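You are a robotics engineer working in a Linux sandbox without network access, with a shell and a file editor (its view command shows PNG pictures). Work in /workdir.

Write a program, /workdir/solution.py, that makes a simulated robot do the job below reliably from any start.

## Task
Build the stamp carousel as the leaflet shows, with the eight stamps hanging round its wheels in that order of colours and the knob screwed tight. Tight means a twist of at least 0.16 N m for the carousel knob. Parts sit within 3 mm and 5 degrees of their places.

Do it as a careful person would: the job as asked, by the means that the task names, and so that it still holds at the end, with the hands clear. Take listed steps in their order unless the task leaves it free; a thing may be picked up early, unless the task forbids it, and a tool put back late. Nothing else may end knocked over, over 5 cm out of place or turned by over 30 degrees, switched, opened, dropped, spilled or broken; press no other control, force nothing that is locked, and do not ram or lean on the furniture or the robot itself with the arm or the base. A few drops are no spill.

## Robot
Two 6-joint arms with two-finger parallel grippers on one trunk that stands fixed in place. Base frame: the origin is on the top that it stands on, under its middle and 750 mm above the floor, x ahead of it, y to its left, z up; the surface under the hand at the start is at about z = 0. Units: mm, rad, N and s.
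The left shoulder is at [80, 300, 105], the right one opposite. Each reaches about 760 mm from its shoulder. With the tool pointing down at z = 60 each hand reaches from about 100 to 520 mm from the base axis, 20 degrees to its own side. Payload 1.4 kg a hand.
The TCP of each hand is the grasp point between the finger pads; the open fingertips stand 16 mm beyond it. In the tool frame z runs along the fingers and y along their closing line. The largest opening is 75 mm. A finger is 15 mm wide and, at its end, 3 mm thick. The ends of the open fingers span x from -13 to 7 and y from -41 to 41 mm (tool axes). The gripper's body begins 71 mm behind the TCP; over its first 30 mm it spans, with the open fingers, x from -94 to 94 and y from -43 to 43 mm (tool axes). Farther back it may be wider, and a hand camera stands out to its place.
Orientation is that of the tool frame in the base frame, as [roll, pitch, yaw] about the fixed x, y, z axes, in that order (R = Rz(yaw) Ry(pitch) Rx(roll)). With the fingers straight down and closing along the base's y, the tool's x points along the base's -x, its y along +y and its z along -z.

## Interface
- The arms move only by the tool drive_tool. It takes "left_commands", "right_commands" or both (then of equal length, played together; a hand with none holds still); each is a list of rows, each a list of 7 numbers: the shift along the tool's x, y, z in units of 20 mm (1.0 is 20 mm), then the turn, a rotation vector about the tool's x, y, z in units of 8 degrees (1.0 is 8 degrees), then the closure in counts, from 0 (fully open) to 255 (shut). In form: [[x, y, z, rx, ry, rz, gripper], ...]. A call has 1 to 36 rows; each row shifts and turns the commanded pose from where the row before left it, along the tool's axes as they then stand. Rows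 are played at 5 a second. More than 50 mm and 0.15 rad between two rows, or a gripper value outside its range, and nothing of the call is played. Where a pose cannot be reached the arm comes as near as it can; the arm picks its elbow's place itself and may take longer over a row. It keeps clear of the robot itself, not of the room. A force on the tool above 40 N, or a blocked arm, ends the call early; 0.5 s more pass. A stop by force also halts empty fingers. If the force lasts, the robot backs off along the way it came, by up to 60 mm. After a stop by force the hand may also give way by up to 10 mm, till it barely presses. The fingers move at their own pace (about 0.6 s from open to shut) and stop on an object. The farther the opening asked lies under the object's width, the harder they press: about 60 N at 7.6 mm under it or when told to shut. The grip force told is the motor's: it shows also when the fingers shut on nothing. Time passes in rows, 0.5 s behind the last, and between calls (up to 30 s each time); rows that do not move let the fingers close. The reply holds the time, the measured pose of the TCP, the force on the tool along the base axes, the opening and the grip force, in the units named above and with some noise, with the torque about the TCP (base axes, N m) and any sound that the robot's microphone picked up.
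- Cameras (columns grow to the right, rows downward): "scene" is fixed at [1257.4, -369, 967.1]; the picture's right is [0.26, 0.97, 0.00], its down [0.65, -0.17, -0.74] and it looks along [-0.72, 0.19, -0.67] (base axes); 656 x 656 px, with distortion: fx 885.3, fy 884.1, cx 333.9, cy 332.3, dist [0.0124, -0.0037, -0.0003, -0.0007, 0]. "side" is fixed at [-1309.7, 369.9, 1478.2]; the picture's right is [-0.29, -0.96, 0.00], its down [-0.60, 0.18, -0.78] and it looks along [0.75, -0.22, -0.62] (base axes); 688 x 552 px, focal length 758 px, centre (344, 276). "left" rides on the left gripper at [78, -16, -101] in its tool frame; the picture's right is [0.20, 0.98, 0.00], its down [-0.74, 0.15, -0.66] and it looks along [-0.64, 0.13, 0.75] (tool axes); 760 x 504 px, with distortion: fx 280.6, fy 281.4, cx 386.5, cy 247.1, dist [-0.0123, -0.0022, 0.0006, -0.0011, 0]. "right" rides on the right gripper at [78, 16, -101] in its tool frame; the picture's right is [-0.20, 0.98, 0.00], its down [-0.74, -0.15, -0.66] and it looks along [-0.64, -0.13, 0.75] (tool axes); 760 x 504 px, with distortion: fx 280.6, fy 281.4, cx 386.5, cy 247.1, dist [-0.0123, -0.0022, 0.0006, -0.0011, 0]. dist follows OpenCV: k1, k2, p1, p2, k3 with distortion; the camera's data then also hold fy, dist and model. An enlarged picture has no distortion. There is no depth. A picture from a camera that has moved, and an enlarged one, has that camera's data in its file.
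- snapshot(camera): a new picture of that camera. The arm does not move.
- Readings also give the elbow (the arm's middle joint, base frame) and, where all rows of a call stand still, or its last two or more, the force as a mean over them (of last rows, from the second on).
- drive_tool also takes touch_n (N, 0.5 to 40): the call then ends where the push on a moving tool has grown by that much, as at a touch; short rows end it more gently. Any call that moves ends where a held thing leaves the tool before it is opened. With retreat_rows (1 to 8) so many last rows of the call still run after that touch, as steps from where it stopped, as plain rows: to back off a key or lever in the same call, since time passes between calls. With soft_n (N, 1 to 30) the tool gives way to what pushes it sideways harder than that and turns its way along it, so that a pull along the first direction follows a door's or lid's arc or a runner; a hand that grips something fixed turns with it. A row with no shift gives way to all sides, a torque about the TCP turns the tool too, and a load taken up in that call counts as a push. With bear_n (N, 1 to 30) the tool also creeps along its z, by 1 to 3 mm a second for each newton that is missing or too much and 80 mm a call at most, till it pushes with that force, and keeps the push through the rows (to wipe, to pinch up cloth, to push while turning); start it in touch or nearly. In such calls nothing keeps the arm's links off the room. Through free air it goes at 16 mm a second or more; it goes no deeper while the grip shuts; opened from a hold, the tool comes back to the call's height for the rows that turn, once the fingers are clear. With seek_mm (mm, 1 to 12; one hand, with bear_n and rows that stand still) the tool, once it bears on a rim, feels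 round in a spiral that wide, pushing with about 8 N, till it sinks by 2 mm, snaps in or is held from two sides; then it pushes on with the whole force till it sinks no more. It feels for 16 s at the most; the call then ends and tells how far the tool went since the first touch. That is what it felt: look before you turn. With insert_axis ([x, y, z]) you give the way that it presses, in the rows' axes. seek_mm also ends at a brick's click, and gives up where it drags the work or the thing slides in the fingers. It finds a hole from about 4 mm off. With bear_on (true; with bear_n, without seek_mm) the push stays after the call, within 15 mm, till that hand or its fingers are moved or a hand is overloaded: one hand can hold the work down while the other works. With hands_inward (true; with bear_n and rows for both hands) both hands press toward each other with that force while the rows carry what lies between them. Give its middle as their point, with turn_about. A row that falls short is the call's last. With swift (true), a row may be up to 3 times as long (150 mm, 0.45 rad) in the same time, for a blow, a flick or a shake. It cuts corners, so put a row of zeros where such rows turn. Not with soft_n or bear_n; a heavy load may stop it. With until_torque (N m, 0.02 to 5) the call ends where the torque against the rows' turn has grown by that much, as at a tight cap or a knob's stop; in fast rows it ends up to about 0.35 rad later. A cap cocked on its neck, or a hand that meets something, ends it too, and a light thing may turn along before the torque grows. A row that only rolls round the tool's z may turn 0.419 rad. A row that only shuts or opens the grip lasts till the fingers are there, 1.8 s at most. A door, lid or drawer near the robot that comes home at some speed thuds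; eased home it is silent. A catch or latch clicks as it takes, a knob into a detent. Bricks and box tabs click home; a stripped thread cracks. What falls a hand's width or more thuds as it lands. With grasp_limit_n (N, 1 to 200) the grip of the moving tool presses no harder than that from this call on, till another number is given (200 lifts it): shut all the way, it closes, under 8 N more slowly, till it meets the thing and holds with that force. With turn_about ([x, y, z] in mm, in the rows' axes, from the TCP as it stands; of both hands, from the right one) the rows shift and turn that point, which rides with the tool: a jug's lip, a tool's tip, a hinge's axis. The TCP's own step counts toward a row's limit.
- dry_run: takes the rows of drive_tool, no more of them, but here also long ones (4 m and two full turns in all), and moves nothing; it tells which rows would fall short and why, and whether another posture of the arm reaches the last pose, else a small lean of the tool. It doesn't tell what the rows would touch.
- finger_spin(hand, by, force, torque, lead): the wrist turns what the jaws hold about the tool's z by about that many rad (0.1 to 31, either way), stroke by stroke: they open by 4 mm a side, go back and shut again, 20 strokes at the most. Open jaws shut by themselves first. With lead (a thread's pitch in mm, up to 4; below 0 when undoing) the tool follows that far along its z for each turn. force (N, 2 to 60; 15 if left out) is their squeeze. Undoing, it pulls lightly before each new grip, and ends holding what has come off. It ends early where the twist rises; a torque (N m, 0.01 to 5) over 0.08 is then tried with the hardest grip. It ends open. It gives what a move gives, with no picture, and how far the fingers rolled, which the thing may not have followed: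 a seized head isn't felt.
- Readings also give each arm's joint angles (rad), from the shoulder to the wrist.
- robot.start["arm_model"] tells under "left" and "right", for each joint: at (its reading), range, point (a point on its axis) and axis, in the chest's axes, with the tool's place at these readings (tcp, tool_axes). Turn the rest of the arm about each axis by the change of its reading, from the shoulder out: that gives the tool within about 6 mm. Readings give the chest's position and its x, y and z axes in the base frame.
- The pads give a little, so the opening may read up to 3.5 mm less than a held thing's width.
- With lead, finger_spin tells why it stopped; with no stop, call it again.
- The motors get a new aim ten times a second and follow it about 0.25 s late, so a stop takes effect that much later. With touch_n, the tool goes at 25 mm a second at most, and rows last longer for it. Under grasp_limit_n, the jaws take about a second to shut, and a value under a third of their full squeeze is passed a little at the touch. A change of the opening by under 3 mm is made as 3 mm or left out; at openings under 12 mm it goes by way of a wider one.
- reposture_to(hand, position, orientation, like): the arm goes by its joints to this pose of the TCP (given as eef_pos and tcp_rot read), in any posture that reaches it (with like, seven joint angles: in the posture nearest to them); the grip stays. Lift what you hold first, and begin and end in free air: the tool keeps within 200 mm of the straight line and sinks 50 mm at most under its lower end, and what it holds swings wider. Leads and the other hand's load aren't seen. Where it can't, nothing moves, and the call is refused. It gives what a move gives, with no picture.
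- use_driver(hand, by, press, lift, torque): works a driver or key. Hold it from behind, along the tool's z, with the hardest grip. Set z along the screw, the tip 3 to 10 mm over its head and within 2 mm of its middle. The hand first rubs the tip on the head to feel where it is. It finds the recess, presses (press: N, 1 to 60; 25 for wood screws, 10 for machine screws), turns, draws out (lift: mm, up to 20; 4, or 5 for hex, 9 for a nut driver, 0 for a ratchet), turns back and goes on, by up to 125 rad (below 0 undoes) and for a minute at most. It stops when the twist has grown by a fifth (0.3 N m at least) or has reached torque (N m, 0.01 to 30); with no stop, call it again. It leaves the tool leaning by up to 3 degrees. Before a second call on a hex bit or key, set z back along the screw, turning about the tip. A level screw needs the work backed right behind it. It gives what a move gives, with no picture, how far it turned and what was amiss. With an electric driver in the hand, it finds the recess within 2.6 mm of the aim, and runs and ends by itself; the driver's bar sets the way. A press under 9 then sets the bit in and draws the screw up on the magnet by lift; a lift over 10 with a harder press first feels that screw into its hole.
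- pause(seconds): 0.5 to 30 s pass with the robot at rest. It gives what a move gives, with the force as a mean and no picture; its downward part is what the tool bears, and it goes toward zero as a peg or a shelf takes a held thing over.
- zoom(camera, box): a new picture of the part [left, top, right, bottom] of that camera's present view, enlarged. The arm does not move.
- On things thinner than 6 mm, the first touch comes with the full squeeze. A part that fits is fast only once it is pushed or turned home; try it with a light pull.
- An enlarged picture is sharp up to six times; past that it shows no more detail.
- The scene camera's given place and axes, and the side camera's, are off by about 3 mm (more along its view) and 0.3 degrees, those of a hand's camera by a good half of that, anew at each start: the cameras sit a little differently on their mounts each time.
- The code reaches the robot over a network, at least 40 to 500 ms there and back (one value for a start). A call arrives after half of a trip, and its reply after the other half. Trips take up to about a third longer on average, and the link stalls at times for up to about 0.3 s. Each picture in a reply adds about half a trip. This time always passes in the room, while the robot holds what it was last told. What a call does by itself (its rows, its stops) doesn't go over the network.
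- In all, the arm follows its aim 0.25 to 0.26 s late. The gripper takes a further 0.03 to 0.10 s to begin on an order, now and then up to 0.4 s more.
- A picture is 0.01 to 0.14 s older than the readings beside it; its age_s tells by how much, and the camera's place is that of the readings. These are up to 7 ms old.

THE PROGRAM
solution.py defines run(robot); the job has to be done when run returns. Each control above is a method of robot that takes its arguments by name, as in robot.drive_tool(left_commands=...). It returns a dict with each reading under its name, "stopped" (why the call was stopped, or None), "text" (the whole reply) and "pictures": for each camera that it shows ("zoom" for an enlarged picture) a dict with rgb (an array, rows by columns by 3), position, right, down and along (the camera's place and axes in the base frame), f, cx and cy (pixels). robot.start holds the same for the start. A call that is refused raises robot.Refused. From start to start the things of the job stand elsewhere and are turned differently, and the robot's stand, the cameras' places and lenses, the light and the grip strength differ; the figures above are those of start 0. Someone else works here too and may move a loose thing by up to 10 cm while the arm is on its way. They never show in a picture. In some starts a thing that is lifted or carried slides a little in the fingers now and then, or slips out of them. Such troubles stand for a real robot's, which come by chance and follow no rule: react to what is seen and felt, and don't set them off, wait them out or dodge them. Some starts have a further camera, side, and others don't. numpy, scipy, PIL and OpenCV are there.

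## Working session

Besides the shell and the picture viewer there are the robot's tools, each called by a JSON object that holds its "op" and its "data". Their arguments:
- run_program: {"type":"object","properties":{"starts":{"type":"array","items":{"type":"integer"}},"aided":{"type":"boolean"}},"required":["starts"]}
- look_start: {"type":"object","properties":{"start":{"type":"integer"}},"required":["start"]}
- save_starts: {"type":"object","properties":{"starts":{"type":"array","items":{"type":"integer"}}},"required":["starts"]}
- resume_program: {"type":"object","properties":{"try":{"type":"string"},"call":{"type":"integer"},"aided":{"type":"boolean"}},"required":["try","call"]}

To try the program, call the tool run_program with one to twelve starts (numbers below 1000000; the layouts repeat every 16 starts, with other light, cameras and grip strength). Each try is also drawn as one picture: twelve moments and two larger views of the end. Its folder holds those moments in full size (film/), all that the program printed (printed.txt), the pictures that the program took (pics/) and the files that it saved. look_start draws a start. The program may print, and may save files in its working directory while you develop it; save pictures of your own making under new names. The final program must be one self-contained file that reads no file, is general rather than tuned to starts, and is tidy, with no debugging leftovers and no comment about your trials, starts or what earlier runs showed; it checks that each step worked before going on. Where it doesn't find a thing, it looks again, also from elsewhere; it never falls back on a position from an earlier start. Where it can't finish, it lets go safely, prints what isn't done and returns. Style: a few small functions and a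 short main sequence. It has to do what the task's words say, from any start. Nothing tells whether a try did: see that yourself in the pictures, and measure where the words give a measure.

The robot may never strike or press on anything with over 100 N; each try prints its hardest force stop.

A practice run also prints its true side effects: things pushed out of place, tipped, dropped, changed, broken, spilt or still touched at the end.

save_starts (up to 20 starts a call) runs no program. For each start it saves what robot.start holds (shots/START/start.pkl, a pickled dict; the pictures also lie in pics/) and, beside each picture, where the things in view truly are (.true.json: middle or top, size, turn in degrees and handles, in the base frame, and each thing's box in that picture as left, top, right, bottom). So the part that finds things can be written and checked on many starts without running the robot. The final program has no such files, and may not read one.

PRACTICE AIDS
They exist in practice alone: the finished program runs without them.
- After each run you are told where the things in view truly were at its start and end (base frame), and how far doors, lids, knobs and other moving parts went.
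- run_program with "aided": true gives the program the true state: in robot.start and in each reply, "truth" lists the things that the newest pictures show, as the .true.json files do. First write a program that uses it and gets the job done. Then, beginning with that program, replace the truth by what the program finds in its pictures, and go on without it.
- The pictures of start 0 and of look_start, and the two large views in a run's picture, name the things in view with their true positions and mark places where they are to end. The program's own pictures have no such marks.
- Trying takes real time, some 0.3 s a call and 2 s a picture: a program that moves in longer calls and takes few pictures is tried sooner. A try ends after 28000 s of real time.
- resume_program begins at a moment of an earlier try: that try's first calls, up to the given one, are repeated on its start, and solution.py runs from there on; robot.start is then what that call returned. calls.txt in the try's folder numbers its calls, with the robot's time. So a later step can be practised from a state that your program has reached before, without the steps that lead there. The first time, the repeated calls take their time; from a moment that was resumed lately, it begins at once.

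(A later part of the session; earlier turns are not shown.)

```bash
cd /workdir && sed -n 520,1060p solution.py
```

```text
class Freedom:
    """How some parts may be off together, in all views or in one: about a centre, by the columns of the doubt."""
    parts: list
    centre: np.ndarray
    doubt: np.ndarray
    view: View = None
    x = np.zeros(6)

    def moves(self, part, view):
        return part in self.parts and self.view in (None, view)


class Fit:
    """Lays the outlines of parts on the edges in pictures, as far as their freedoms allow."""

    def __init__(self, parts):
        self.parts, self.freedoms, self.hits = list(parts), [], {}

    def free(self, *args):
        freedom = Freedom(*args)
        self.freedoms = sorted([*self.freedoms, freedom], key=lambda f: (f.view is not None, len(f.parts)))
        return freedom

    def motion(self, part, view=None, first=0):
        motion = np.eye(4)
        for freedom in self.freedoms[first:]:
            if freedom.moves(part, view):
                motion = twist(freedom.x, freedom.centre) @ motion
        return motion

    def placed(self, part, view=None):
        return part.moved(self.motion(part, view))

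    def pivot(self, freedom, view):
        return apply(self.motion(freedom.parts[0], view, self.freedoms.index(freedom)), freedom.centre)

    def outlines(self, view, parts, step_px):
        """For each of the parts, its edges in the view."""
        placed_now = {part: self.placed(part, view) for part in self.parts}
        return [view.outline(placed_now[part], placed_now.values(), step_px) for part in parts]

    def search(self, freedom, *views):
        """Sets a freedom roughly, within twice its doubt."""
        several_ways = np.sum(norm(freedom.doubt, axis=0) > 1e-5) > 1
        draws = np.random.default_rng(0).uniform(-2, 2, (2500 if several_ways else 100, 6))
        draws[0] = 0
        for blur, width in ((5, 1), (3, 0.35), (1.5, 0.12)):
            x, scores, count = width * draws @ freedom.doubt.T, 0, 0
            for view in views:
                points, tangents = (np.vstack(e) for e in zip(*self.outlines(view, freedom.parts, 7)))
                if len(points) >= 10:
                    some = slice(None, None, len(points) // 300 + 1)
                    shifts = x[:, None, :3] + np.cross(x[:, None, 3:], points[some] - self.pivot(freedom, view))
                    scores += len(points) * view.scores(points[some], tangents[some], shifts, blur)
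                    count += len(points)
            freedom.x = freedom.x + x[np.argmax(scores / max(count, 1) - 0.002 * width ** 2 * (draws ** 2).sum(1))]

    def equations(self, view, part, points, tangents, reach):
        """For each point: how the freedoms move it across its edge, how a wider part does, its misfit and weight."""
        pixels, normals = view.px(points), view.normals(points, tangents)
        pixel = norm(points - view.eye(), axis=1).mean() / view.f
        slack = 1 + 0.15 / pixel
        G = np.stack([((view.px(points + 0.01 * e) - pixels) * normals).sum(1) * 100 for e in (X, Y, Z)], 1) / slack
        J = [f.moves(part, view) * np.c_[G, np.cross(points - self.pivot(f, view), G)] @ f.doubt for f in self.freedoms]
        pose = self.placed(part, view).pose
        outward = unit(apply(inv(pose), points) * [1, 1, 0] + 1e-9) @ pose[:3, :3].T
        way, weight = view.edges(pixels, normals, reach * slack)
        return np.hstack(J), np.hypot(0.15, BLUR * pixel) * (G * outward).sum(1, keepdims=True), way / slack, weight

    def align(self, views):
        """Sets all freedoms finely. A part may look a little wider than it is, so widths say little about depth."""
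        for reach in (5, 3, 2, 2):
            blocks = {(view, part): self.equations(view, part, *edges, reach) for view in views
                      for part, edges in zip(self.parts, self.outlines(view, self.parts, 4)) if len(edges[0]) > 3}
            if not blocks:
                return
            J, wider, way, weight = zip(*blocks.values())
            J, way, weight = np.c_[np.vstack(J), block_diag(*wider)], np.concatenate(way), np.concatenate(weight)
            x = np.r_[np.ravel([np.linalg.solve(f.doubt, f.x) for f in self.freedoms]), np.zeros(len(blocks))]
            step = 0 * x
            for scale in np.maximum(reach / np.array([1.5, 2, 3, 3]), 1.2):
                w = TRUST * weight / (1 + ((way - J @ step) / scale) ** 2) ** 2
                step = np.linalg.solve(J.T @ (J * w[:, None]) + np.eye(len(x)), J.T @ (w * way) - x)
            for i, freedom in enumerate(self.freedoms):
                freedom.x = freedom.x + freedom.doubt @ step[6 * i:6 * i + 6]
        hits = (abs(way - J @ step) < 1) & (weight > 0.2)
        self.hits = dict(zip(blocks, np.split(hits, np.cumsum([len(w) for w in wider]))))

    def share(self, parts, view=None):
        """The share of these parts' outline that lies on edges, in one view or in all."""
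        hits = np.concatenate([[], *(h for (v, p), h in self.hits.items() if p in parts and view in (None, v))])
        return hits.sum() / max(len(hits), 16)


def fit(view, part, doubt, centre=None):
    """The part moved onto its outline in the view, with the share of the outline that fits as its score."""
    fitting = Fit([part])
    fitting.search(fitting.free([part], part.middle() if centre is None else centre, doubt), view)
    fitting.align([view])
    found = fitting.placed(part)
    found.score = fitting.share([part])
    return found


# ---------------------------------------------------------------- finding things

STEP, TILE = 4, 15
UNSHIFTED = np.zeros((1, 1, 3))
GRID = np.stack(np.meshgrid(np.arange(-80, 820, STEP), np.arange(-690, 690, STEP), [4], indexing="ij"), -1)[:, :, 0]


def resting(shape, rest, place, yaw):
    """A part at rest on a surface at the place; yaw is where its top points if it lies."""
    R = rot(yaw * Z) @ rot(rest[0] * Y)
    return Part(shape, frame(R, place + rest[1] * Z - shape.height / 2 * R[:, 2]))


def scan(view, shape, rest, blur=2.5):
    """For each place of GRID: how well the shape at rest fits there (NaN if out of view), and at which yaw."""
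    lying = abs(np.sin(rest[0])) > 0.5
    yaws = np.arange(0, 180 if shape is TUBE else 360, 15) * DEG if lying else [0.0]
    middles = GRID + rest[1] * Z
    seen = view.sees(middles) & (norm(middles - view.eye(), axis=2) < 750)
    fits, turns = np.full(seen.shape, np.nan), np.zeros(seen.shape)
    for i, j in product(*(range(0, n, TILE) for n in seen.shape)):
        tile = np.s_[i:i + TILE, j:j + TILE]
        places = middles[tile][seen[tile]]
        if len(places):
            centre, scores = places.mean(0), []
            for yaw in yaws:
                R = rot(yaw * Z) @ rot(rest[0] * Y)
                points, tangents = shape.sketch((view.eye() - centre) @ R)
                scores.append(view.scores(centre + points @ R.T, tangents @ R.T, (places - centre)[:, None], blur))
            fits[tile][seen[tile]], turns[tile][seen[tile]] = np.max(scores, 0), np.take(yaws, np.argmax(scores, 0))
    tone = view.tone_at(shape, GRID + (10 if shape is FOOT else rest[1]) * Z)
    if shape is KNOB:
        tone *= 1 - np.mean([view.tone_at(shape, middles + 32 * level(a)) for a in np.arange(8) * np.pi / 4], 0)
    return fits * (0.3 + 0.7 * maximum_filter(tone, 3)), turns


def peaks(fits, count):
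    fits = np.nan_to_num(fits)
    cells = np.argwhere((fits == maximum_filter(fits, 7)) & (fits > 0.05))
    return sorted(map(tuple, cells), key=lambda c: -fits[c])[:count]


def fit_foot(view, foot):
    """Fits the foot in a view whose camera may be off by several degrees."""
    for sigma in ([10, 10, 10, 0.05, 0.05, 0], [3, 3, 3, 0.02, 0.02, 0]):
        foot = fit(view, foot, spread(sigma))
    return foot


def find_foot(view):
    """The best fit of the foot anywhere in a view that is not calibrated yet."""
    told, guesses = view.pose, []
    for error in np.arange(-7.5, 8, 2.5) * DEG:
        view.pose = told @ frame(rot(error * X))
        fits = scan(view, FOOT, FOOT.rests[0], 3)[0]
        for peak in peaks(fits, 2):
            guesses.append((fits[peak], resting(FOOT, FOOT.rests[0], GRID[peak], 0).moved(told @ inv(view.pose))))
    view.pose = told
    found = [fit_foot(view, foot) for _, foot in sorted(guesses, key=lambda g: -g[0])[:6]]
    for foot in found:
        foot.score *= looks_right(view, foot)
    return max(found, key=lambda foot: foot.score, default=None)


def looks_right(view, part):
    """From 0 to 1: whether the part has its tone and, if it is all black, stands out from what is around it."""
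    solid = part.cylinders()[-1:] if part.shape.slots else part.cylinders()[:1 if part.shape is FOOT else 2]
    inside, near, far = (view.silhouette(solid, margin) & view.mask for margin in (-2, 2, 6))
    own, around = (view.tone(part.shape)[area].sum() / 255 / (area.sum() + 1) for area in (inside, far & ~near))
    return np.clip(0.3 + 1.4 * own if part.shape is STAMP or part.shape.slots else 0.4 + own - around, 0.3, 1)


def turned_to_fit(view, wheel):
    """The wheel turned so that its slots lie on the picture's."""
    yaws = np.arange(-180, 180, 2 * wheel.shape.slots) * DEG / wheel.shape.slots
    turned = [wheel.turned(yaw) for yaw in yaws]
    points, tangents = wheel.shape.slotted_rim(1.5)
    return max(turned, key=lambda w: view.scores(apply(w.pose, points), tangents @ w.pose[:3, :3].T, UNSHIFTED, 2))


def rest_doubt(part, reach):
    """How far a part at rest may be off."""
    lean = 0.07 if part.lying() or part.leaning() else 0.004
    return spread([reach] * 3 + [lean, lean, 0.02 * bool(part.shape.slots)], part.pose[:3, :3])


def fit_resting(view, guess):
    """Fits a part at rest, and rates the fit."""
    part = fit(view, guess, rest_doubt(guess, 4))
    if guess.shape.slots:
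        part = fit(view, turned_to_fit(view, part), rest_doubt(part, 1))
    in_sight = view.sees(part.spine()).mean()
    part.score *= looks_right(view, part) * min(1, in_sight + 0.3)
    return part


def guesses(views, shape, rest, count):
    """The likeliest places of a shape at this rest, as two views agree on them."""
    fits, turns = np.nan_to_num(np.array([scan(view, shape, rest) for view in views])).swapaxes(0, 1)
    agreed = cv2.GaussianBlur(np.sort(maximum_filter(fits, (1, 3, 3)), 0)[-2:].mean(0), (0, 0), 1)
    found = []
    for i, j in peaks(agreed, count):
        yaw = turns[fits[:, i, j].argmax(), i, j]
        ends = (0, np.pi) if 1 < rest[0] < 2 and shape is not TUBE else (0,)
        found += [resting(shape, rest, GRID[i, j], yaw + end) for end in ends]
    return found


def nearest_views(views, part):
    return sorted((v for v in views if v.sees(part.middle())), key=lambda v: norm(part.middle() - v.eye()))


def confirm(views, guess):
    """The guess placed and rated by the nearest views that show it, and its fits in those that agree."""
    fits = sorted(((fit_resting(v, guess), v) for v in nearest_views(views, guess)[:4]), key=lambda f: -f[0].score)
    if not fits:
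        return guess, []
    best = fits[0][0]
    score = 0.6 * best.score + 0.4 * (fits[1][0].score if len(fits) > 1 else 0.4)
    fits = [(part, view) for part, view in fits if part.score >= 0.7 * best.score]
    weights, places = [np.diag([0.01, 0.01, 1])], [guess.middle()]
    for part, view in fits:
        ray = unit(part.middle() - view.eye())
        weights.append(np.eye(3) - 0.97 * np.outer(ray, ray))
        places.append(part.middle())
    middle = np.linalg.solve(sum(weights), sum(w @ p for w, p in zip(weights, places)))
    colour = np.median([v.colour(part.at(59), 6) / (v.colour(part.at(30), 2).mean() + 1) for part, v in fits], axis=0)
    return Part(guess.shape, shifted(best.pose, middle - best.middle()), guess.shape.name, colour, score), fits


def propped(views, part):
    """The part fitted in the nearest views as one that may lean far from its usual rest."""
    for view in nearest_views(views, part)[:2]:
        guess = part
        for reach, lean in ((8, 0.18), (4, 0.1)):
            guess = fit(view, guess, spread([reach] * 3 + [lean, lean, 0], guess.pose[:3, :3]))
        yield guess


def find_parts(views, shape, count, known):
    """Up to count parts of the shape besides the known ones; they are then covered in the views."""
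    found, doubtful = [], []

    def apart(part):
        inside = gaps_to(np.r_[part.middle(), 0][None], np.vstack([p.cylinders() for p in known])).min() < 3
        return not inside and all(norm(part.middle() - p.middle()) > 22 for p in found)

    def accept(candidates, least):
        for part, fits in sorted(candidates, key=lambda c: -c[0].score):
            if len(found) < count and part.score > least and apart(part):
                found.append(part)
                for fitted, view in fits:
                    view.cover(fitted.cylinders())

    for rest in shape.rests:
        if len(found) < count:
            candidates = [confirm(views, g) for g in guesses(views, shape, rest, count - len(found) + 5)]
            accept(candidates, 0.94 if shape is KNOB else 0.8)
            doubtful += candidates
    if len(found) < count:
        likeliest = sorted((part for part, _ in doubtful if apart(part)), key=lambda p: -p.score)
        doubtful += [confirm(views, g) for part in likeliest[:count - len(found) + 6] for g in propped(views, part)]
    accept(doubtful, 0.6)
    return found


def name_stamps(stamps, names):
    """Gives each stamp the one of these colours that its head has, judged against its wooden neck."""
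    misfit = np.log([s.colour + 0.05 for s in stamps])[:, None] - np.log([np.add(COLOURS[n], 0.05) for n in names])
    misfit -= 0.5 * misfit.mean(2, keepdims=True)
    for i, j in zip(*linear_sum_assignment((misfit ** 2).sum(2))):
        stamps[i].name = names[j]


# ---------------------------------------------------------------- moving an arm

OPEN = 75
HOME = np.array([-35, -25, 95, 82, 0, 0]) * DEG
AWAY = np.array([45, -38, 102, 82, 0, 0]) * DEG
FRICTION = np.array([0.2, 0.55, 0.35, 0.3, 0.3, 0.3]) * DEG     # at least so far a moving joint trails its command


def mirrored(q, side):
    return q * [side, 1, 1, 1, side, side]


class Arm:
    """One arm. Its poses are true ones: the readings corrected by joint offsets and a shift."""

    def __init__(self, robot, name):
        self.robot, self.name, self.side = robot, name, SIDES[name]
        self.offsets, self.shift = np.zeros(6), np.zeros(3)
        self.read(robot.drive_tool(**{name + "_commands": [[0] * 7]}))
        self.size = np.array(robot.start["pictures"][name]["rgb"].shape[1::-1], float)
        self.lens = self.zoom([0, 0, *self.size])
        self.told_mount = self.mount = inv(forward(self.side, self.q)[0]) @ camera_pose(self.lens)
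        self.aim, self.lead, self.goal, self.opening = self.q, np.zeros(6), self.pose(), OPEN
        self.perch = mirrored(HOME, self.side)      # where it waits and watches
        self.away = mirrored(AWAY, self.side)       # where it is least in the other arm's way
        self.adrift = False                         # since a stop, the commanded pose is not exactly known
        self.held = self.grasp = None               # the part in the fingers, with its pose in the tool frame

    def read(self, reply):
        roll, pitch, yaw = reply[self.name + "_tcp_rot"]
        self.q = inverse(self.side, frame(rot(yaw * Z) @ rot(pitch * Y) @ rot(roll * X), reply[self.name + "_eef_pos"]))
        self.gap, self.reply = reply[self.name + "_finger_gap"], reply

    def model(self, q):
        """The true tool pose and joint places. The joints make the shift, except where the arm is nearly stretched."""
        told = forward(self.side, q)[0]
        turns = 100 * (inverse(self.side, shifted(told, self.shift / 100)) - inverse(self.side, told))
        share = 1 / (1 + norm(turns * [1, 3, 3, 3, 0, 0]) ** 4)
        T, joints = forward(self.side, q + self.offsets + share * turns)
        return shifted(T, (1 - share) * self.shift), joints + (1 - share) * self.shift

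    def pose(self, q=None):
        return self.model(self.q if q is None else q)[0]

    def allows(self, q, margin):
        """Whether the joints are within their limits, and the wrist is not over the arm's base."""
        return ((q > LOW + margin).all() and (q < HIGH - margin).all()
                and (forward(self.side, q)[1][3] - shoulder_axis(self.side)) @ level(q[0]) > 50 + 300 * margin)

    def joints(self, pose, margin=0.0):
        """The joint readings for a pose, or None where it is out of reach."""
        target = shifted(pose, -self.shift)
        for _ in range(4):
            q = inverse(self.side, target) - self.offsets
            if not self.allows(q, margin - 0.1) or norm((reached := self.pose(q)) - pose) < 0.1:
                break
            target = target @ inv(reached) @ pose
        return q if self.allows(q, margin) else None

    def joints_near(self, pose):
        """The joint readings for the pose, with the tool tilted outward a little if the wrist is at its end."""
        axis = np.cross(level(self.aim[0]), Z)
        for tilt in np.arange(0, 0.1, 0.01):
            if (q := self.joints(twist(np.r_[0, 0, 0, tilt * axis], pose[:3, 3]) @ pose, 0.01)) is not None:
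                return q
        raise Trouble("a straight move is out of reach")

    def balls(self, q, gap):
        """The hand's balls, fingers first, then the links'."""
        T, joints = self.model(q)
        return np.vstack([placed(T, hand_balls(self.side, gap)), link_balls(joints)])

    def told_room(self, pose):
        """How far the open hand is from the arms' bases by the raw readings, which the robot's own check goes by."""
        told = forward(self.side, self.joints(pose))[0]
        return gaps_to(placed(told, hand_balls(self.side, OPEN)), STANDS[3:]).min()

    def load(self):
        """The held part in the base frame, as a list."""
        return [self.held.moved(self.pose())] if self.held else []

    def rows(self, path):
        """The commands that lead through the postures, from the first one on."""
        poses = [forward(self.side, q)[0] for q in path]
        steps = [inv(a) @ b for a, b in zip(poses, poses[1:])]
        closure = 255 * (1 - self.opening / OPEN)
        return [np.r_[step[:3, 3] / 20, rotvec(step[:3, :3]) / (8 * DEG), closure].tolist() for step in steps]

    def can_pass(self, stops):
        """Whether the robot's own check lets the arm go through these postures."""
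        legs = [np.linspace(a, b, 36 // len(stops), endpoint=False) for a, b in zip([self.aim, *stops], stops)]
        rows = self.rows([*np.vstack(legs), stops[-1]])
        return "fall short" not in self.robot.dry_run(**{self.name + "_commands": rows})["text"]

    def play(self, path, **options):
        """Sends the joints along the path, each command leading by the joint's friction; a stop is trouble."""
        commands = [self.aim + self.lead]
        for before, q in zip([self.aim, *path], path):
            self.lead = np.clip(self.lead + 3 * (q - before), -FRICTION, FRICTION)
            commands.append(q + self.lead)
        rows = self.rows(commands)
        for i in range(0, len(rows), 36):
            self.read(self.robot.drive_tool(**{self.name + "_commands": rows[i:i + 36]}, **options))
            self.aim = path[min(i + 36, len(path)) - 1]
            if self.held and self.gap < 5:
                self.held, self.reply["stopped"] = None, "the part slipped out of its fingers"
            stopped = self.reply["stopped"] or abs(self.aim - self.q).max() > 0.15
            if stopped or "out of reach" in self.reply["text"]:
                self.aim, self.lead, self.adrift = self.q, np.zeros(6), True
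                if stopped or i + 36 < len(rows):
                    self.goal = self.pose()
                    raise Trouble(f"the {self.name} arm was stopped: {self.reply['stopped'] or 'it fell short'}")

    def swing(self, *stops):
        """Moves by the joints through the given postures."""
        path = []
        for a, b in zip([self.aim, *stops], stops):
            poses = [self.pose(q) for q in np.linspace(a, b, 9)]
            steps = [inv(s) @ t for s, t in zip(poses, poses[1:])]
            rows = 8 * max(max(norm(s[:3, 3]) / 28, norm(rotvec(s[:3, :3])) / 0.1) for s in steps)
            path += list(np.linspace(a, b, int(rows) + 2)[1:])
        self.goal = self.pose(stops[-1])
        self.play([*path[:-1], np.mean(path[-2:], axis=0), path[-1]])
        if self.adrift:
            told = forward(self.side, stops[-1])[0]
            with suppress(self.robot.Refused):
                self.read(self.robot.reposture_to(hand=self.name, like=list(self.reply[self.name + "_joint angles"]),
                                                  position=told[:3, 3].tolist(), orientation=euler(told)))
                self.aim, self.lead, self.adrift = stops[-1], np.zeros(6), False

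    def miss(self):
        """The way from where the hand, or what it holds, is to where it should be."""
        point = self.held.middle() if self.held else np.zeros(3)
        return apply(self.goal, point) - apply(self.pose(), point)

    def glide(self, goal, gain=0, step=10, **options):
        """Moves straight to the goal, making up for that share of the way by which the arm missed the last one."""
        start = self.pose(self.aim)
        end = shifted(goal, (start[:3, 3] - self.goal[:3, 3] + np.multiply(gain, self.miss())).clip(-14, 14))
        n = int(max(norm(end[:3, 3] - start[:3, 3]) / step, norm(rotvec((inv(start) @ end)[:3, :3])) / 0.1)) + 1
        path = [self.joints_near(between(start, end, t)) for t in np.arange(1, n + 1) / n]
        self.goal = goal
        self.play(path, **options)

    def creep(self, goal, step=4, tolerance=0.8, gain=0.8):
        """Goes to the goal in short steps, each corrected by the readings."""
        start = self.goal
        n = max(1, round(norm(goal[:3, 3] - start[:3, 3]) / step))
        for i in range(1, n + 6):
            self.glide(between(start, goal, min(1, i / n)), gain)
            if i >= n and norm(np.multiply(gain, self.miss())) < tolerance * np.max(gain):
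                break

    def touch_up(self, goal):
        """Creeps to the goal, unless the hand is as good as there."""
        if norm((goal - self.pose())[:3, 3]) > 1.6:
            self.creep(goal, tolerance=1)

    @contextmanager
    def way_out(self, *poses, opening=None):
        """Should there be trouble in a tight place, the hand leaves it through these poses."""
        try:
            yield
        except Trouble:
            self.grip(opening or self.opening)
            for pose in poses:
                self.glide(pose, step=6)
            raise

    def grip(self, opening, force=None):
        self.opening = opening
        self.play([self.aim] * 3, **({"grasp_limit_n": force} if force else {}))

    def zoom(self, box):
        return self.robot.zoom(camera=self.name, box=[float(v) for v in box])["pictures"]["zoom"]

    def view(self, picture, depth=np.inf):
        """The view of a picture just taken."""
        balls = [arm.balls(arm.q, arm.gap) for arm in (self, self.other)]
        return View(picture, self.pose() @ self.mount, *balls, depth)

    def look(self, points, depth=np.inf):
        """A view enlarged to hold the points; the other arm is masked as far as that depth behind their middle."""
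        local = apply(inv(self.pose() @ self.mount), points)
        u = self.lens["f"] * local[:, :2] / np.maximum(local[:, 2:], 10) + [self.lens["cx"], self.lens["cy"]]
        u = u.clip(0, self.size * [1, 0.7])
        span = self.size * np.clip((np.ptp(u, axis=0) / self.size).max(), 1 / 5, 1)
        low = ((u.min(0) + u.max(0) - span) / 2).clip(0, self.size - span)
        return self.view(self.zoom([*low, *(low + span)]), local[:, 2].mean() + depth)

    def panorama(self):
        """The half of the picture that the hand leaves free, enlarged twice."""
        width, height = self.size / 2
        first, second = (self.zoom([x, 0, x + width, height]) for x in (0, width))
        scale, size = first["f"] / second["f"], first["rgb"].shape[1::-1]
        shift = [first["cx"] - size[0] - scale * second["cx"], first["cy"] - scale * second["cy"]]
        warp = np.c_[scale * np.eye(2), shift]
        matched = cv2.warpAffine(second["rgb"], warp, size, flags=cv2.INTER_CUBIC, borderMode=cv2.BORDER_REPLICATE)
        return self.view({**first, "rgb": np.hstack([first["rgb"], matched])})


# ---------------------------------------------------------------- calibration

# Expected size and spread of an arm's errors: joint offsets, shift of its base, shift and turn of its camera.
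ERROR_MEAN = np.r_[np.array([0, 0.3, -0.2, 0, 0, 0]) * DEG, np.zeros(9)]
ERROR_SIGMA = np.r_[np.array([0.4, 0.5, 0.4, 4, 2, 2.5]) * DEG, [30] * 3, 1.2, 1.2, 1.5, [0.2 * DEG] * 3]


def sighting(arm, view, foot):
    return arm, arm.q, apply(inv(view.pose), [foot.at(0), foot.at(ROD_TOP)])


def rod_ends(seen):
    arm, q, ends = seen
    return apply(arm.pose(q) @ arm.mount, ends)


def calibrate(arms, sightings):
    """Sets the arms' errors so that all sightings of the rod show one upright rod on the table; returns its place."""
    def misfits(x):
        gauge = []
        for arm, error in zip(arms, x[2:].reshape(2, -1) * ERROR_SIGMA + ERROR_MEAN):
            arm.offsets, arm.shift, arm.mount = error[:6], error[6:9], arm.told_mount @ twist(error[9:], np.zeros(3))
            usual = tool([300, 300 * arm.side, 130], 0, 0)
            gauge += [*(arm.pose(inverse(arm.side, usual)) - usual)[:3, 3] / 4]
        rods = [rod_ends(seen) - [[*x[:2], 0], [*x[:2], ROD_TOP]] for seen in sightings]
        return np.r_[np.ravel(rods) / 1.5, x[2:], gauge]

    x = least_squares(misfits, np.r_[300, np.zeros(31)]).x
    worst = abs(misfits(x)[:6 * len(sightings)]).reshape(-1, 6).max(1)
    if worst.max() > 5 and len(sightings) > 2:
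        del sightings[worst.argmax()]
        return calibrate(arms, sightings)
    return np.array([*x[:2], 0])


# ---------------------------------------------------------------- planning

BOARD = 8           # height of the boards that the parts stand on


class Cell:
    """What stands where: the arms, the parts on the carousel (its foot first) and the loose ones."""

    def __init__(self, robot):
        self.arms = [Arm(robot, name) for name in SIDES]
        self.arms[0].other, self.arms[1].other = self.arms[::-1]
        self.built, self.loose = [], []
        self.taken = []         # the parts as they stood when they were picked up
        self.tried = []         # the tool poses of the grasps tried since a part was last fitted
        self.visited = [[60, 340], [60, -340], [-30, 0]]
        self.survey_turns = cycle((0, 0.2, -0.2, 0.1, -0.1))
        self.slots = {}         # for each stamp's colour, where it is to hang

    def fitted(self, name):
        return [part for part in self.built if part.name == name]

    def holder(self):
        return next((arm for arm in self.arms if arm.held), None)

    def note_places(self):
        """Widens the work area to all parts; outside it stand the leaflet and other unknown things."""
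        self.visited += [part.middle()[:2] + min(part.shape.radius, 40) * level(a)[:2]
```

```bash
cd /workdir && sed -n 1060,1600p solution.py
```

```text
        self.visited += [part.middle()[:2] + min(part.shape.radius, 40) * level(a)[:2]
                         for part in self.built + self.loose for a in np.arange(8) * np.pi / 4]


class Space:
    """The free space of one arm, with the other arm in a given posture."""

    def __init__(self, cell, arm, without=(), other_at=None):
        self.arm = arm
        self.parts = [p for p in cell.built + cell.loose if p not in without]
        self.blocks = np.vstack([STANDS, *(p.cylinders() for p in self.parts)])
        self.other = arm.other.balls(*(other_at or (arm.other.q, arm.other.gap)))
        self.sides = ConvexHull(cell.visited).equations

    def room(self, q, gap, held=None, floor=BOARD):
        """The least distance from the arm and what it holds to anything else."""
        balls = self.arm.balls(q, gap)
        if held is not None:
            balls = np.vstack([balls, held.moved(self.arm.pose(q)).balls()])
        low = balls[:, 2] - balls[:, 3]
        outside = (balls[:, :2] @ self.sides[:, :2].T + self.sides[:, 2]).max(1) + balls[:, 3]
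        from_shoulder = norm(balls[:, :2] - shoulder_axis(self.arm.side)[:2], axis=1) + balls[:, 3]
        known = np.maximum(35 + 0.4 * low - outside, np.minimum(low - 130, 260 + 0.4 * low - from_shoulder)).min()
        known = max(known, 12 * np.exp(min(known - 12, 0) / 45))
        fingers = 2 * len(FINGER)
        above = min(3 * (low[:fingers].min() - floor) + 3, low[fingers:].min() - 16 - min(floor, 0))
        return min(known, above, gaps_to(balls, self.blocks).min(), gap_between(balls, self.other))

    def cost(self, stops, floor=BOARD):
        """How awkward it is to pass through the stops (pose, gap, held); infinite where it can't be done."""
        postures = []
        for pose, _, _ in stops:
            postures.append(self.arm.joints(pose, 0.02))
            if postures[-1] is None:
                return np.inf
        postures = np.array(postures)
        room = np.inf
        for q, (_, gap, held) in zip(postures, stops):
            room = min(room, self.room(q, gap, held, floor))
            if room < 2:
                return np.inf
        slack = min((postures - LOW).min(), (HIGH - postures).min(), (postures[:, 2].min() - 0.2) / 4)
        return 100 / min(room, 30) + 0.4 / min(slack, 0.3) + (postures[:, 4:] ** 2).sum(1).max()

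    def route(self, goal, gap, held=None):
        """Postures that lead to the goal with the most room, backing off and drawing the arm in as far as it helps."""
        arm, start = self.arm, self.arm.aim

        @cache
        def leg(a, b):
            path = np.linspace(a, b, int(abs(np.subtract(b, a)).max() / 0.05) + 2)
            near_end = np.minimum(abs(path - start).max(1), abs(path - goal).max(1))
            return min(self.room(q, gap, held) + max(0, 20 - 80 * d) for q, d in zip(path, near_end)), len(path)

        def rating(stops):
            rooms, lengths = zip(*(leg(tuple(a), tuple(b)) for a, b in zip(stops, stops[1:])))
            return min(*rooms, 35) - 0.04 * sum(lengths), min(rooms)

        def way_out(q):
            vias = [arm.joints(backed(shifted(arm.pose(q), up * Z), back), 0.02)
                    for up, back in product((0, 50, 110), (0, 50, 100))]
            vias += [q - [*turns, 0, 0, 0] for turns in product((-0.15, 0, 0.15), (0, 0.17), (0, 0.25))]
            vias = [q] + [via for via in vias if via is not None and arm.allows(via, 0)]
            return max(([q, via, np.r_[q[0], AWAY[1:]]] for via in vias), key=rating)[1:]

        stops = [start, goal]
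        if rating(stops)[1] < 35:
            vias = way_out(start) + way_out(goal)[::-1]
            stops = max(([start, *compress(vias, used), goal] for used in product((0, 1), repeat=4)), key=rating)
        if rating(stops)[1] < 5:
            raise Trouble("no free way for the arm")
        return stops[1:]


@dataclass
class Grasp:
    """How a hand takes a part: at which of its holds, tilted from its axis and turned about it."""
    arm: Arm
    hold: Hold
    tilt: float
    turn: float = 0
    cramped: bool = False       # for want of room or reach: by the fingertips, and with shorter ways in and out
    roll: float = 0             # a rolled hand reaches farther, but its hold is only good for bringing the part nearer
    cost: float = 0

    def pose(self, part):
        x, y, depth = self.hold.on_pads
        at_axis = spun(part.pose, self.turn) @ tool(self.hold.height * Z, 0, self.tilt)
        return spun(at_axis, self.roll) @ frame(p=(-x, -y, -max(depth, 12 * self.cramped)))

    def stand_off(self):
        """How far behind the grasp the hand begins its approach."""
        return 55 if self.cramped else 80

    def held(self, part):
        return part.moved(inv(self.pose(part)))

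    def width(self):
        return self.hold.width

    def opening(self):
        return self.hold.width + self.hold.spare

    def stops(self, part):
        return [(backed(self.pose(part), way), self.opening(), None) for way in np.linspace(0, self.stand_off(), 4)]

    def fits(self, part):
        """Whether the shut fingers keep off the part's wider pieces."""
        wider = [c for c in self.held(part).cylinders() if c[6] > self.width() / 2 + 1]
        return not wider or gaps_to(hand_balls(self.arm.side, self.width()), np.array(wider)).min() > 0.5

    def suits(self, place):
        """Whether the part in the fingers can be fitted as it is held."""
        held = self.arm.held
        return self.hold == held.shape.holds[0] and 0 <= self.tilt < 65 * DEG and place.plan(self, held)

    def lifts(self, pose, part, others):
        """The way on with the part: at first up if it stands, as it may be on a peg, and away from what it touches."""
        if part.upright():
            ways = ((12, 0), (27, 0), (60, 60)) if self.cramped else ((15, 0), (35, 0), (75, 40))
        else:
            ways = ((8, 5), (10, 30), (10, self.stand_off() - 10))
        stamps = [p for p in others if p.shape is STAMP and part.shape.slots]
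        touched = [p for p in stamps if norm(p.at(15) - part.at(0)) < part.shape.radius + 22]
        away = sum(unit((part.middle() - p.middle()) * [1, 1, 0]) for p in touched)
        return [backed(shifted(pose, up * (Z + 0.7 * away)), back) for up, back in ways]


def pick_cost(space, grasp, part):
    """How awkward it is to take the part from the table so; a hidden part or a makeshift grasp costs more."""
    pose = grasp.pose(part)
    if pose[2, 2] > -0.4:
        return np.inf
    _, low, high = grasp.lifts(pose, part, space.parts)
    held = grasp.held(part)
    lifts = [(low, grasp.width(), held if part.upright() and not grasp.cramped else None), (high, grasp.width(), held)]
    cost = space.cost(grasp.stops(part) + lifts, part.floor())
    if np.isfinite(cost):
        eye = (backed(pose, 35) @ grasp.arm.mount)[:3, 3]
        cost += 8 * np.any([other.hides(part.spine(), eye) for other in space.parts], axis=0).mean()
        cost += 3 * max(0, 4 - grasp.arm.told_room(pose))
    return cost + 15 * grasp.cramped


def table_grasps(cell, part, hold, tilts, rolls=(0,)):
    """The grasps by which an arm can lift the part, cheapest first; those that were tried before cost more."""
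    turns = np.arange(0, 360, 10) * DEG
    if part.lying():
        turns = bearing(part.pose[2]) + np.add.outer((0, 180), range(-24, 25, 8)).ravel() * DEG
    found = []
    for cramped in (False, True):
        finer = (0, 1.7 * DEG, 3.3 * DEG) if cramped and part.upright() else (0,)
        for arm in cell.arms:
            space = Space(cell, arm, [part], (arm.other.away, OPEN))
            styles = (Grasp(arm, hold, tilt + more, 2 * more, cramped, roll)
                      for tilt, more, roll in product(tilts, finer, rolls))
            for grasp in (replace(s, turn=s.turn + turn) for s in styles if s.fits(part) for turn in turns):
                if (worn := sum(likeness(grasp.pose(part), pose) for pose in cell.tried)) < 1.5:
                    grasp.cost = pick_cost(space, grasp, part) + 20 * worn
                    found += [grasp] if np.isfinite(grasp.cost) else []
        if len(found) > 15:
            break
    return sorted(found, key=lambda g: g.cost)


def ranked(options):
    """Those of the (cost, ...) that can be done, cheapest first."""
    return sorted((option for option in options if np.isfinite(option[0])), key=lambda option: option[0])


def cheapest(options):
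    return next(iter(ranked(options)), None)


class OnRod:
    """The place of a part that goes over the rod and comes to rest at a height."""
    tilts = np.arange(15, 61, 5) * DEG

    def __init__(self, cell, height, twirl=0.0, slot_over=None):
        self.cell, self.height = cell, height
        self.twirl = twirl              # the hand must be free to twirl the part so far
        self.slot_over = slot_over      # a wheel is turned, if it can be, so that a slot lies over this stamp

    def at(self, height):
        return backed(self.cell.built[0].pose, -height)

    def seat(self):
        return self.at(self.height)

    def plan(self, grasp, held):
        """(cost, turn about the rod) for a part held so."""
        space = Space(self.cell, grasp.arm, self.cell.built[:1], (grasp.arm.other.perch, OPEN))

        def cost(turn):
            high = spun(self.at(ROD_TOP + 25), turn) @ inv(held.pose)
            lows = [spun(self.at(max(ROD_TOP - 10, self.height)), turn + more) @ inv(held.pose)
                    for more in {-self.twirl, self.twirl}]
            stops = [(backed(low, way), grasp.opening(), None) for low in lows for way in (0, 50)]
            return space.cost([(high, grasp.width(), held), *stops]) + 4 * grasp.tilt

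        if self.slot_over:
            first = bearing(apply(inv(self.seat()), self.slot_over.middle()))
            turns = first + np.linspace(0, 2 * np.pi, held.shape.slots, endpoint=False)
            if plan := cheapest((cost(turn) - 40, turn) for turn in turns):
                return plan
        return cheapest((cost(turn), turn) for turn in np.arange(0, 360, 10) * DEG)


class InSlot:
    """The place of a stamp in one of a wheel's slots."""
    tilts = np.arange(0, 51, 10) * DEG

    def __init__(self, cell, wheel, slot):
        self.cell, self.wheel, self.slot = cell, wheel, slot

    def at(self, out, up):
        mouth = spun(self.wheel.pose, 2 * np.pi * self.slot / self.wheel.shape.slots)
        return mouth @ frame(p=(self.wheel.shape.radius - 18 + out, 0, DISC - 46.4 + up))

    def seat(self):
        return self.at(0, 0)

    def plan(self, grasp, held):
        """(cost, turn about the stamp's axis) for a stamp held so."""
        space = Space(self.cell, grasp.arm, (), (grasp.arm.other.perch, OPEN))

        def cost(turn):
            inside, *entering, before = (spun(self.at(*way), turn) @ inv(held.pose)
                                         for way in ((0, 8), (15, 8), (30, 8), (50, 15)))
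            way_in = [(pose, grasp.width(), None) for pose in entering] + [(before, grasp.width(), held)]
            way_out = [(backed(inside, way), grasp.width() + 10, None) for way in (0, 30, 60)]
            return space.cost(way_out + way_in)

        return cheapest((cost(turn), turn) for turn in np.arange(0, 360, 10) * DEG)


def direct_plan(cell, part, place):
    """(cost, grasp) by which one arm takes the part from the table to its place."""
    if not part.upright():
        return None
    best = {}
    for grasp in table_grasps(cell, part, part.shape.holds[0], place.tilts):
        best.setdefault((grasp.arm.name, grasp.tilt, grasp.turn if part.shape.slots else 0), grasp)
    plans = [(grasp, place.plan(grasp, grasp.held(part))) for grasp in best.values()]
    return cheapest((grasp.cost + plan[0], grasp) for grasp, plan in plans if plan)


def meetings(cell, giving, part):
    """Poses of the part in which the giving arm can hold out its free end, with their costs."""
    space = Space(cell, giving.arm, [part], (giving.arm.other.perch, OPEN))
    slopes = (-55, -90, -125) if giving.hold == part.shape.holds[0] else (15, 55, 90)
    found = []
    for x, y, z, slope, aside in product((200, 280), (-50, 50), (170, 250), slopes, (-35, 0, 35)):
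        R = rot((aside - 90 * giving.arm.side) * DEG * Z) @ rot(slope * DEG * Y)
        for turn in np.arange(0, 360, 30) * DEG:
            shown = Part(part.shape, spun(frame(R, (x, y, z)), turn))
            pose = giving.pose(shown)
            stops = [(pose, giving.opening(), giving.held(part)), (backed(pose, 60), giving.opening(), None)]
            found.append((space.cost(stops) + z / 100, shown))
    return ranked(found)


def takings(cell, giving, part, place):
    """(cost, grasp) of the other arm's best ways to hold the part: to fit it or, by its other end, to hand it back."""
    taker, holds = giving.arm.other, part.shape.holds
    if giving.hold != holds[0]:
        grasps = [Grasp(taker, holds[0], tilt) for tilt in place.tilts]
        plans = [place.plan(grasp, grasp.held(part)) for grasp in grasps]
    else:
        grasps = [Grasp(taker, hold, tilt * DEG) for hold in holds[1:2] for tilt in (-140, -115, 105, 120)]
        plans = [grasp.fits(part) and handover_plan(cell, grasp, part, place) for grasp in grasps]
    return ranked((plan[0], grasp) for plan, grasp in zip(plans, grasps) if plan)[:3]


def handover_plan(cell, giving, part, place):
    """(cost, where the part is shown, grasp) by which the other arm takes it over on the way to its place."""
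    uses, options = takings(cell, giving, part, place), []
    for cost, shown in meetings(cell, giving, part)[:60] if uses else ():
        space = Space(cell, giving.arm.other, [part], (giving.arm.joints(giving.pose(shown)), giving.width() + 4))
        for (use, grasp), turn in product(uses, np.arange(0, 360, 30) * DEG):
            taking = replace(grasp, turn=turn)
            sight = np.linspace((taking.pose(shown) @ taking.arm.mount)[:3, 3], shown.at(taking.hold.height), 12)[:-2]
            hidden = np.clip(12 - gap_between(np.c_[sight, np.zeros(len(sight))], space.other), 0, 15)
            options.append((cost + use + space.cost(taking.stops(shown)) + hidden, shown, taking))
    return cheapest(options)


def indirect_plan(cell, part, place, holds):
    """(cost, grasp) by which one arm takes a part at one of these holds to hand it over."""
    tilts = np.arange(-180, 180, 5) * DEG
    grasps = [grasp for hold in holds for grasp in table_grasps(cell, part, hold, tilts)]
    tried = {}
    for giving in sorted(grasps, key=lambda g: g.cost):
        if tried.setdefault((giving.arm.name, giving.hold, giving.tilt // (30 * DEG)), giving) is giving:
            if plan := handover_plan(cell, giving, part, place):
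                return giving.cost + plan[0], giving


def far_plan(cell, part):
    """(cost, grasp) by which an arm gets at a standing part that is otherwise beyond its reach."""
    tilts, rolls = np.arange(45, 61, 5) * DEG, np.array([-42, -28, 28, 42]) * DEG
    grasps = table_grasps(cell, part, part.shape.holds[0], tilts, rolls) if part.upright() else []
    return cheapest((grasp.cost + 100, grasp) for grasp in grasps)


def plan_for(cell, part, place):
    """(cost, grasp) for taking the part to its place, or None."""
    holds = part.shape.holds
    return (direct_plan(cell, part, place) or indirect_plan(cell, part, place, holds[1:])
            or indirect_plan(cell, part, place, holds[:1]) or far_plan(cell, part))


def vantage(arm, point, heading, back):
    """A posture that aims the tool down at the point from about that far back, or None."""
    for more, height, nearer in product(range(0, 30, 3), (260, 300), (0, 30, 60)):
        tilt = np.arctan2(back - nearer, height) + more * DEG
        q = arm.joints(tool(point - (back - nearer) * level(heading) + height * Z, heading, tilt), 0.05)
        if q is not None:
            return q


def perch_for(arm, foot):
    """A drawn-in posture from which the arm's camera watches the carousel."""
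    way = foot.at(0) - shoulder_axis(arm.side)
    postures = [np.array([bearing(way), -42 * DEG, 102 * DEG, pitch, 0, 0]) for pitch in np.arange(50, 86, 2) * DEG]
    return max(postures, key=lambda q: unit(foot.at(0) - arm.pose(q)[:3, 3]) @ arm.pose(q)[:3, 2])


# ---------------------------------------------------------------- looking about

SURVEY = np.array([[-71, -31, 107, 80, 16, 95], [2, -35, 103, 82, 0, 76], [5, -31, 106, 81, -12, -49],
                   [30, -10, 100, 83, -12, -50], [52, -14, 121, 76, 62, -74], [22, -41, 127, 74, 53, -109]]) * DEG


def travel(cell, arm, goal, without=()):
    if goal is None:
        raise Trouble("a place is out of reach")
    arm.swing(*Space(cell, arm, without).route(goal, max(arm.gap, arm.opening), arm.held))


def glance(arm):
    """(score, sighting) of the foot, wherever it shows in the arm's whole picture."""
    view = arm.view(arm.zoom([0, 0, *arm.size]))
    foot = find_foot(view)
    return (foot.score, sighting(arm, view, foot)) if foot else (0, None)


def first_sight(cell):
    """A sighting of the foot from wherever it first shows."""
    for turn in (0, -25, 25):
        found = []
        for arm in cell.arms:
            goal = mirrored(HOME + [turn * DEG, 0, 0, 0, 0, 0], arm.side)
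            arm.swing(np.r_[arm.aim[0], goal[1:]], goal)
            found.append(glance(arm))
        score, seen = max(found, key=lambda f: f[0])
        if score > 0.7:
            return seen
    raise Trouble("the foot is not to be seen")


def look_round_foot(cell, first):
    """Calibrates both arms on sightings of the foot from several sides, and returns these."""
    sightings = [first]
    cell.built = [Part(FOOT, frame(p=calibrate(cell.arms, sightings)), FOOT.name)]
    cell.note_places()
    for arm in sorted(cell.arms, key=lambda a: a is not first[0]):
        for aside, back in ((0, 200), (-35, 150), (35, 150), (0, 100)):
            foot = cell.built[0]
            q = vantage(arm, foot.at(0), bearing(foot.at(0) - shoulder_axis(arm.side)) + aside * DEG, back)
            if q is None or Space(cell, arm).room(q, OPEN) < 20:
                continue
            travel(cell, arm, q)
            known = any(seen[0] is arm for seen in sightings)
            view = arm.look(foot.box(20)) if known else arm.view(arm.zoom([0, 0, *arm.size]))
            seen = fit_foot(view, foot) if known else find_foot(view)
            if seen and seen.score > 0.65:
                sightings.append(sighting(arm, view, seen))
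                foot.pose = frame(p=calibrate(cell.arms, sightings))
        arm.perch = perch_for(arm, cell.built[0])
        travel(cell, arm, arm.perch)
    return sightings


def panoramas(cell):
    """(arm, view, posture) from each survey posture; these are turned a little differently each time."""
    taken, turn = [], next(cell.survey_turns)
    for arm in cell.arms:
        for q in SURVEY + [turn, 0, 0, 0, 0, 0]:
            if Space(cell, arm).room(mirrored(q, arm.side), OPEN, arm.held) > 15:
                travel(cell, arm, mirrored(q, arm.side))
                taken.append((arm, arm.panorama(), arm.q))
        travel(cell, arm, arm.perch)
    return taken


def recalibrate(cell, taken, sightings):
    """Adds the panoramas' sightings of the bare foot to the calibration, and moves their cameras to match."""
    foot = cell.built[0]
    for arm, view, q in taken:
        if view.sees(foot.at(np.array([[0], [100]]))).all() and (seen := fit_foot(view, foot)).score > 0.7:
            sightings.append((arm, q, sighting(arm, view, seen)[2]))
    foot.pose = frame(p=calibrate(cell.arms, sightings))
    for arm, view, q in taken:
        view.pose, view.fields = arm.pose(q) @ arm.mount, {}


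def stayed(cell, first):
    """Whether the foot shows as it did at first sight, from the same posture."""
    arm, q, _ = first
    travel(cell, arm, q)
    score, seen = glance(arm)
    travel(cell, arm, arm.perch)
    return score > 0.5 and norm((rod_ends(seen) - rod_ends(first)).mean(0)[:2]) < 7


def get_bearings(cell):
    """Finds the foot and calibrates the arms on it, anew if it was moved meanwhile. Returns panoramas of the table."""
    for again in range(3):
        first = first_sight(cell)
        sightings = look_round_foot(cell, first)
        taken = panoramas(cell)
        if again == 2 or stayed(cell, first):
            recalibrate(cell, taken, sightings)
            return taken
        calibrate(cell.arms, [first])


def survey(cell, taken):
    """Finds the loose parts in the panoramas, and takes more of these while any part is missing or doubtful."""
    placed_already = cell.built + [arm.held for arm in cell.arms if arm.held]
    names = [name for name in COLOURS if name not in [p.name for p in placed_already]]
    counts = {shape: count - sum(p.shape is shape for p in placed_already)
              for shape, count in ((LARGE_WHEEL, 1), (SMALL_WHEEL, 1), (STAMP, 8), (TUBE, 2), (KNOB, 1))}
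    for again in range(3):
        if again:
            taken = taken[-2 * len(SURVEY):] + panoramas(cell)
        views = [copy(view) for _, view, _ in taken]
        for view in views:
            view.cover(np.vstack([p.cylinders() for p in cell.built]))
        cell.loose = []
        for shape, count in counts.items():
            cell.loose += find_parts(views, shape, count, cell.built + cell.loose)
        if sum(part.score > 0.75 for part in cell.loose) == sum(counts.values()):
            break
    if stamps := [p for p in cell.loose if p.shape is STAMP]:
        name_stamps(stamps, names)
    cell.note_places()


def spot(cell, arm, part, reach):
    """Looks at a part that is to be taken, and updates its pose and its neighbours', unless by now it is hidden."""
    view = arm.look(part.box(15 + 4 * reach), 5)
    near = [p for p in cell.built + cell.loose if p is not part and norm(p.middle() - part.middle()) < 170]
    if reach < 5 and len(view.outline(part, near, 4)[0]) < 25:
        return
    on_table = part in cell.loose
    neighbours = [p for p in near if on_table and p in cell.loose]

    def fitted(guess):
        fitting = Fit([guess, *near])
        together = fitting.free([guess, *neighbours], part.middle(), spread([reach] * 3 + [0.002 * reach] * 2 + [0]))
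        fitting.search(together, view)
        for p in together.parts:
            doubt = rest_doubt(p, 0.6 * reach) if on_table else play_in(arm.other, reach)
            fitting.search(fitting.free([p], p.middle(), doubt), view)
        fitting.align([view])
        return fitting.share([guess]), fitting

    either_way = reach > 5 and on_table and (part.shape is KNOB or part.shape is STAMP and part.lying())
    shares = [fitted(guess) for guess in ([part, part.flipped()] if either_way else [part])]
    share, fitting = max(shares, key=lambda pair: pair[0])
    seen = fitting.placed(fitting.parts[0])
    if share < 0.45:
        raise Trouble("a part is not where it was")
    part.pose = seen.pose
    for p in neighbours:
        p.pose = fitting.placed(p).pose


def play_in(arm, reach):
    """How far a part may have slid in the fingers."""
    return spread(np.array([1, 0.5, 1, 0.01, 0.04, 0.015]) * reach, arm.pose()[:3, :3])


def look_at_load(arm, reach=2.0):
    """Finds how the held part sits in the fingers."""
    view = arm.look(arm.load()[0].box(15))
    seen = fit(view, arm.load()[0], play_in(arm, reach), centre=arm.pose()[:3, 3])
    if seen.score > 0.45:
        arm.held = seen.moved(inv(arm.pose()))
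    return seen.score


def wheel_groups(cell):
    """Each wheel on the carousel with the stamps that hang on it."""
    return [[wheel] + [p for p in cell.built if p.shape is STAMP and abs(p.at(46)[2] - wheel.at(DISC)[2]) < 25]
            for wheel in cell.built if wheel.shape.slots]


def move_all(parts, motion):
    for part in parts:
        part.pose = motion @ part.pose


def measure(cell, arm, focus, reach=1.5, checked=()):
    """Finds the carousel and the held part as the arm sees them, with the other arm's camera as a second eye.

    Returns each of the parts to be checked as it is seen by itself.
    """
    foot, load = cell.built[0], arm.load()
    points = np.vstack([*(p.box(10) for p in cell.built[1:] + load), foot.at(ROD_TOP + 10), foot.box(5)[::2]])
    own, second = arm.look(points), arm.other.look(points)
    fitting = Fit(cell.built + load)
    fitting.search(fitting.free(cell.built, focus, spread(np.array([1, 1, 1, 0.003, 0.003, 0]) * reach)), own)
    fitting.search(fitting.free(cell.built + load, focus, spread([4, 4, 4, 0.012, 0.012, 0.012]), second), second)
    for group in wheel_groups(cell):
        spin = spread([0, 0, 0, 0, 0, 0.02 * reach], foot.pose[:3, :3])
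        fitting.search(fitting.free(group, foot.at(0), spin), own, second)
    if load:
        fitting.search(fitting.free(load, arm.pose()[:3, 3], play_in(arm, min(0.4 * reach + 0.6, 2.5))), own, second)
    fitting.align([own, second])
    if fitting.share(cell.built, own) < 0.4 and reach < 7:
        return measure(cell, arm, focus, 7, checked)
    if fitting.share(cell.built, second) < 0.4:
        fitting.align([own])
    if fitting.share(cell.built) < 0.5 or fitting.share(cell.built, own) < 0.3:
        raise Trouble("the carousel is not where it was")
    if load and fitting.share(load) < 0.4:
        raise Trouble("the part in the fingers is not to be made out")
    if load:
        arm.held = fitting.placed(load[0]).moved(inv(arm.pose()))
    poses = [fitting.placed(part).pose for part in cell.built]
    for part in checked:
        fitting.free([part], part.middle(), spread([1.5, 1.5, 2, 0.03, 0.03, 0]))
    if checked:
        fitting.align([own, second])
    seen = [replace(fitting.placed(part), score=fitting.share([part])) for part in checked]
    for part, pose in zip(cell.built, poses):
        part.pose = pose
    return seen
```

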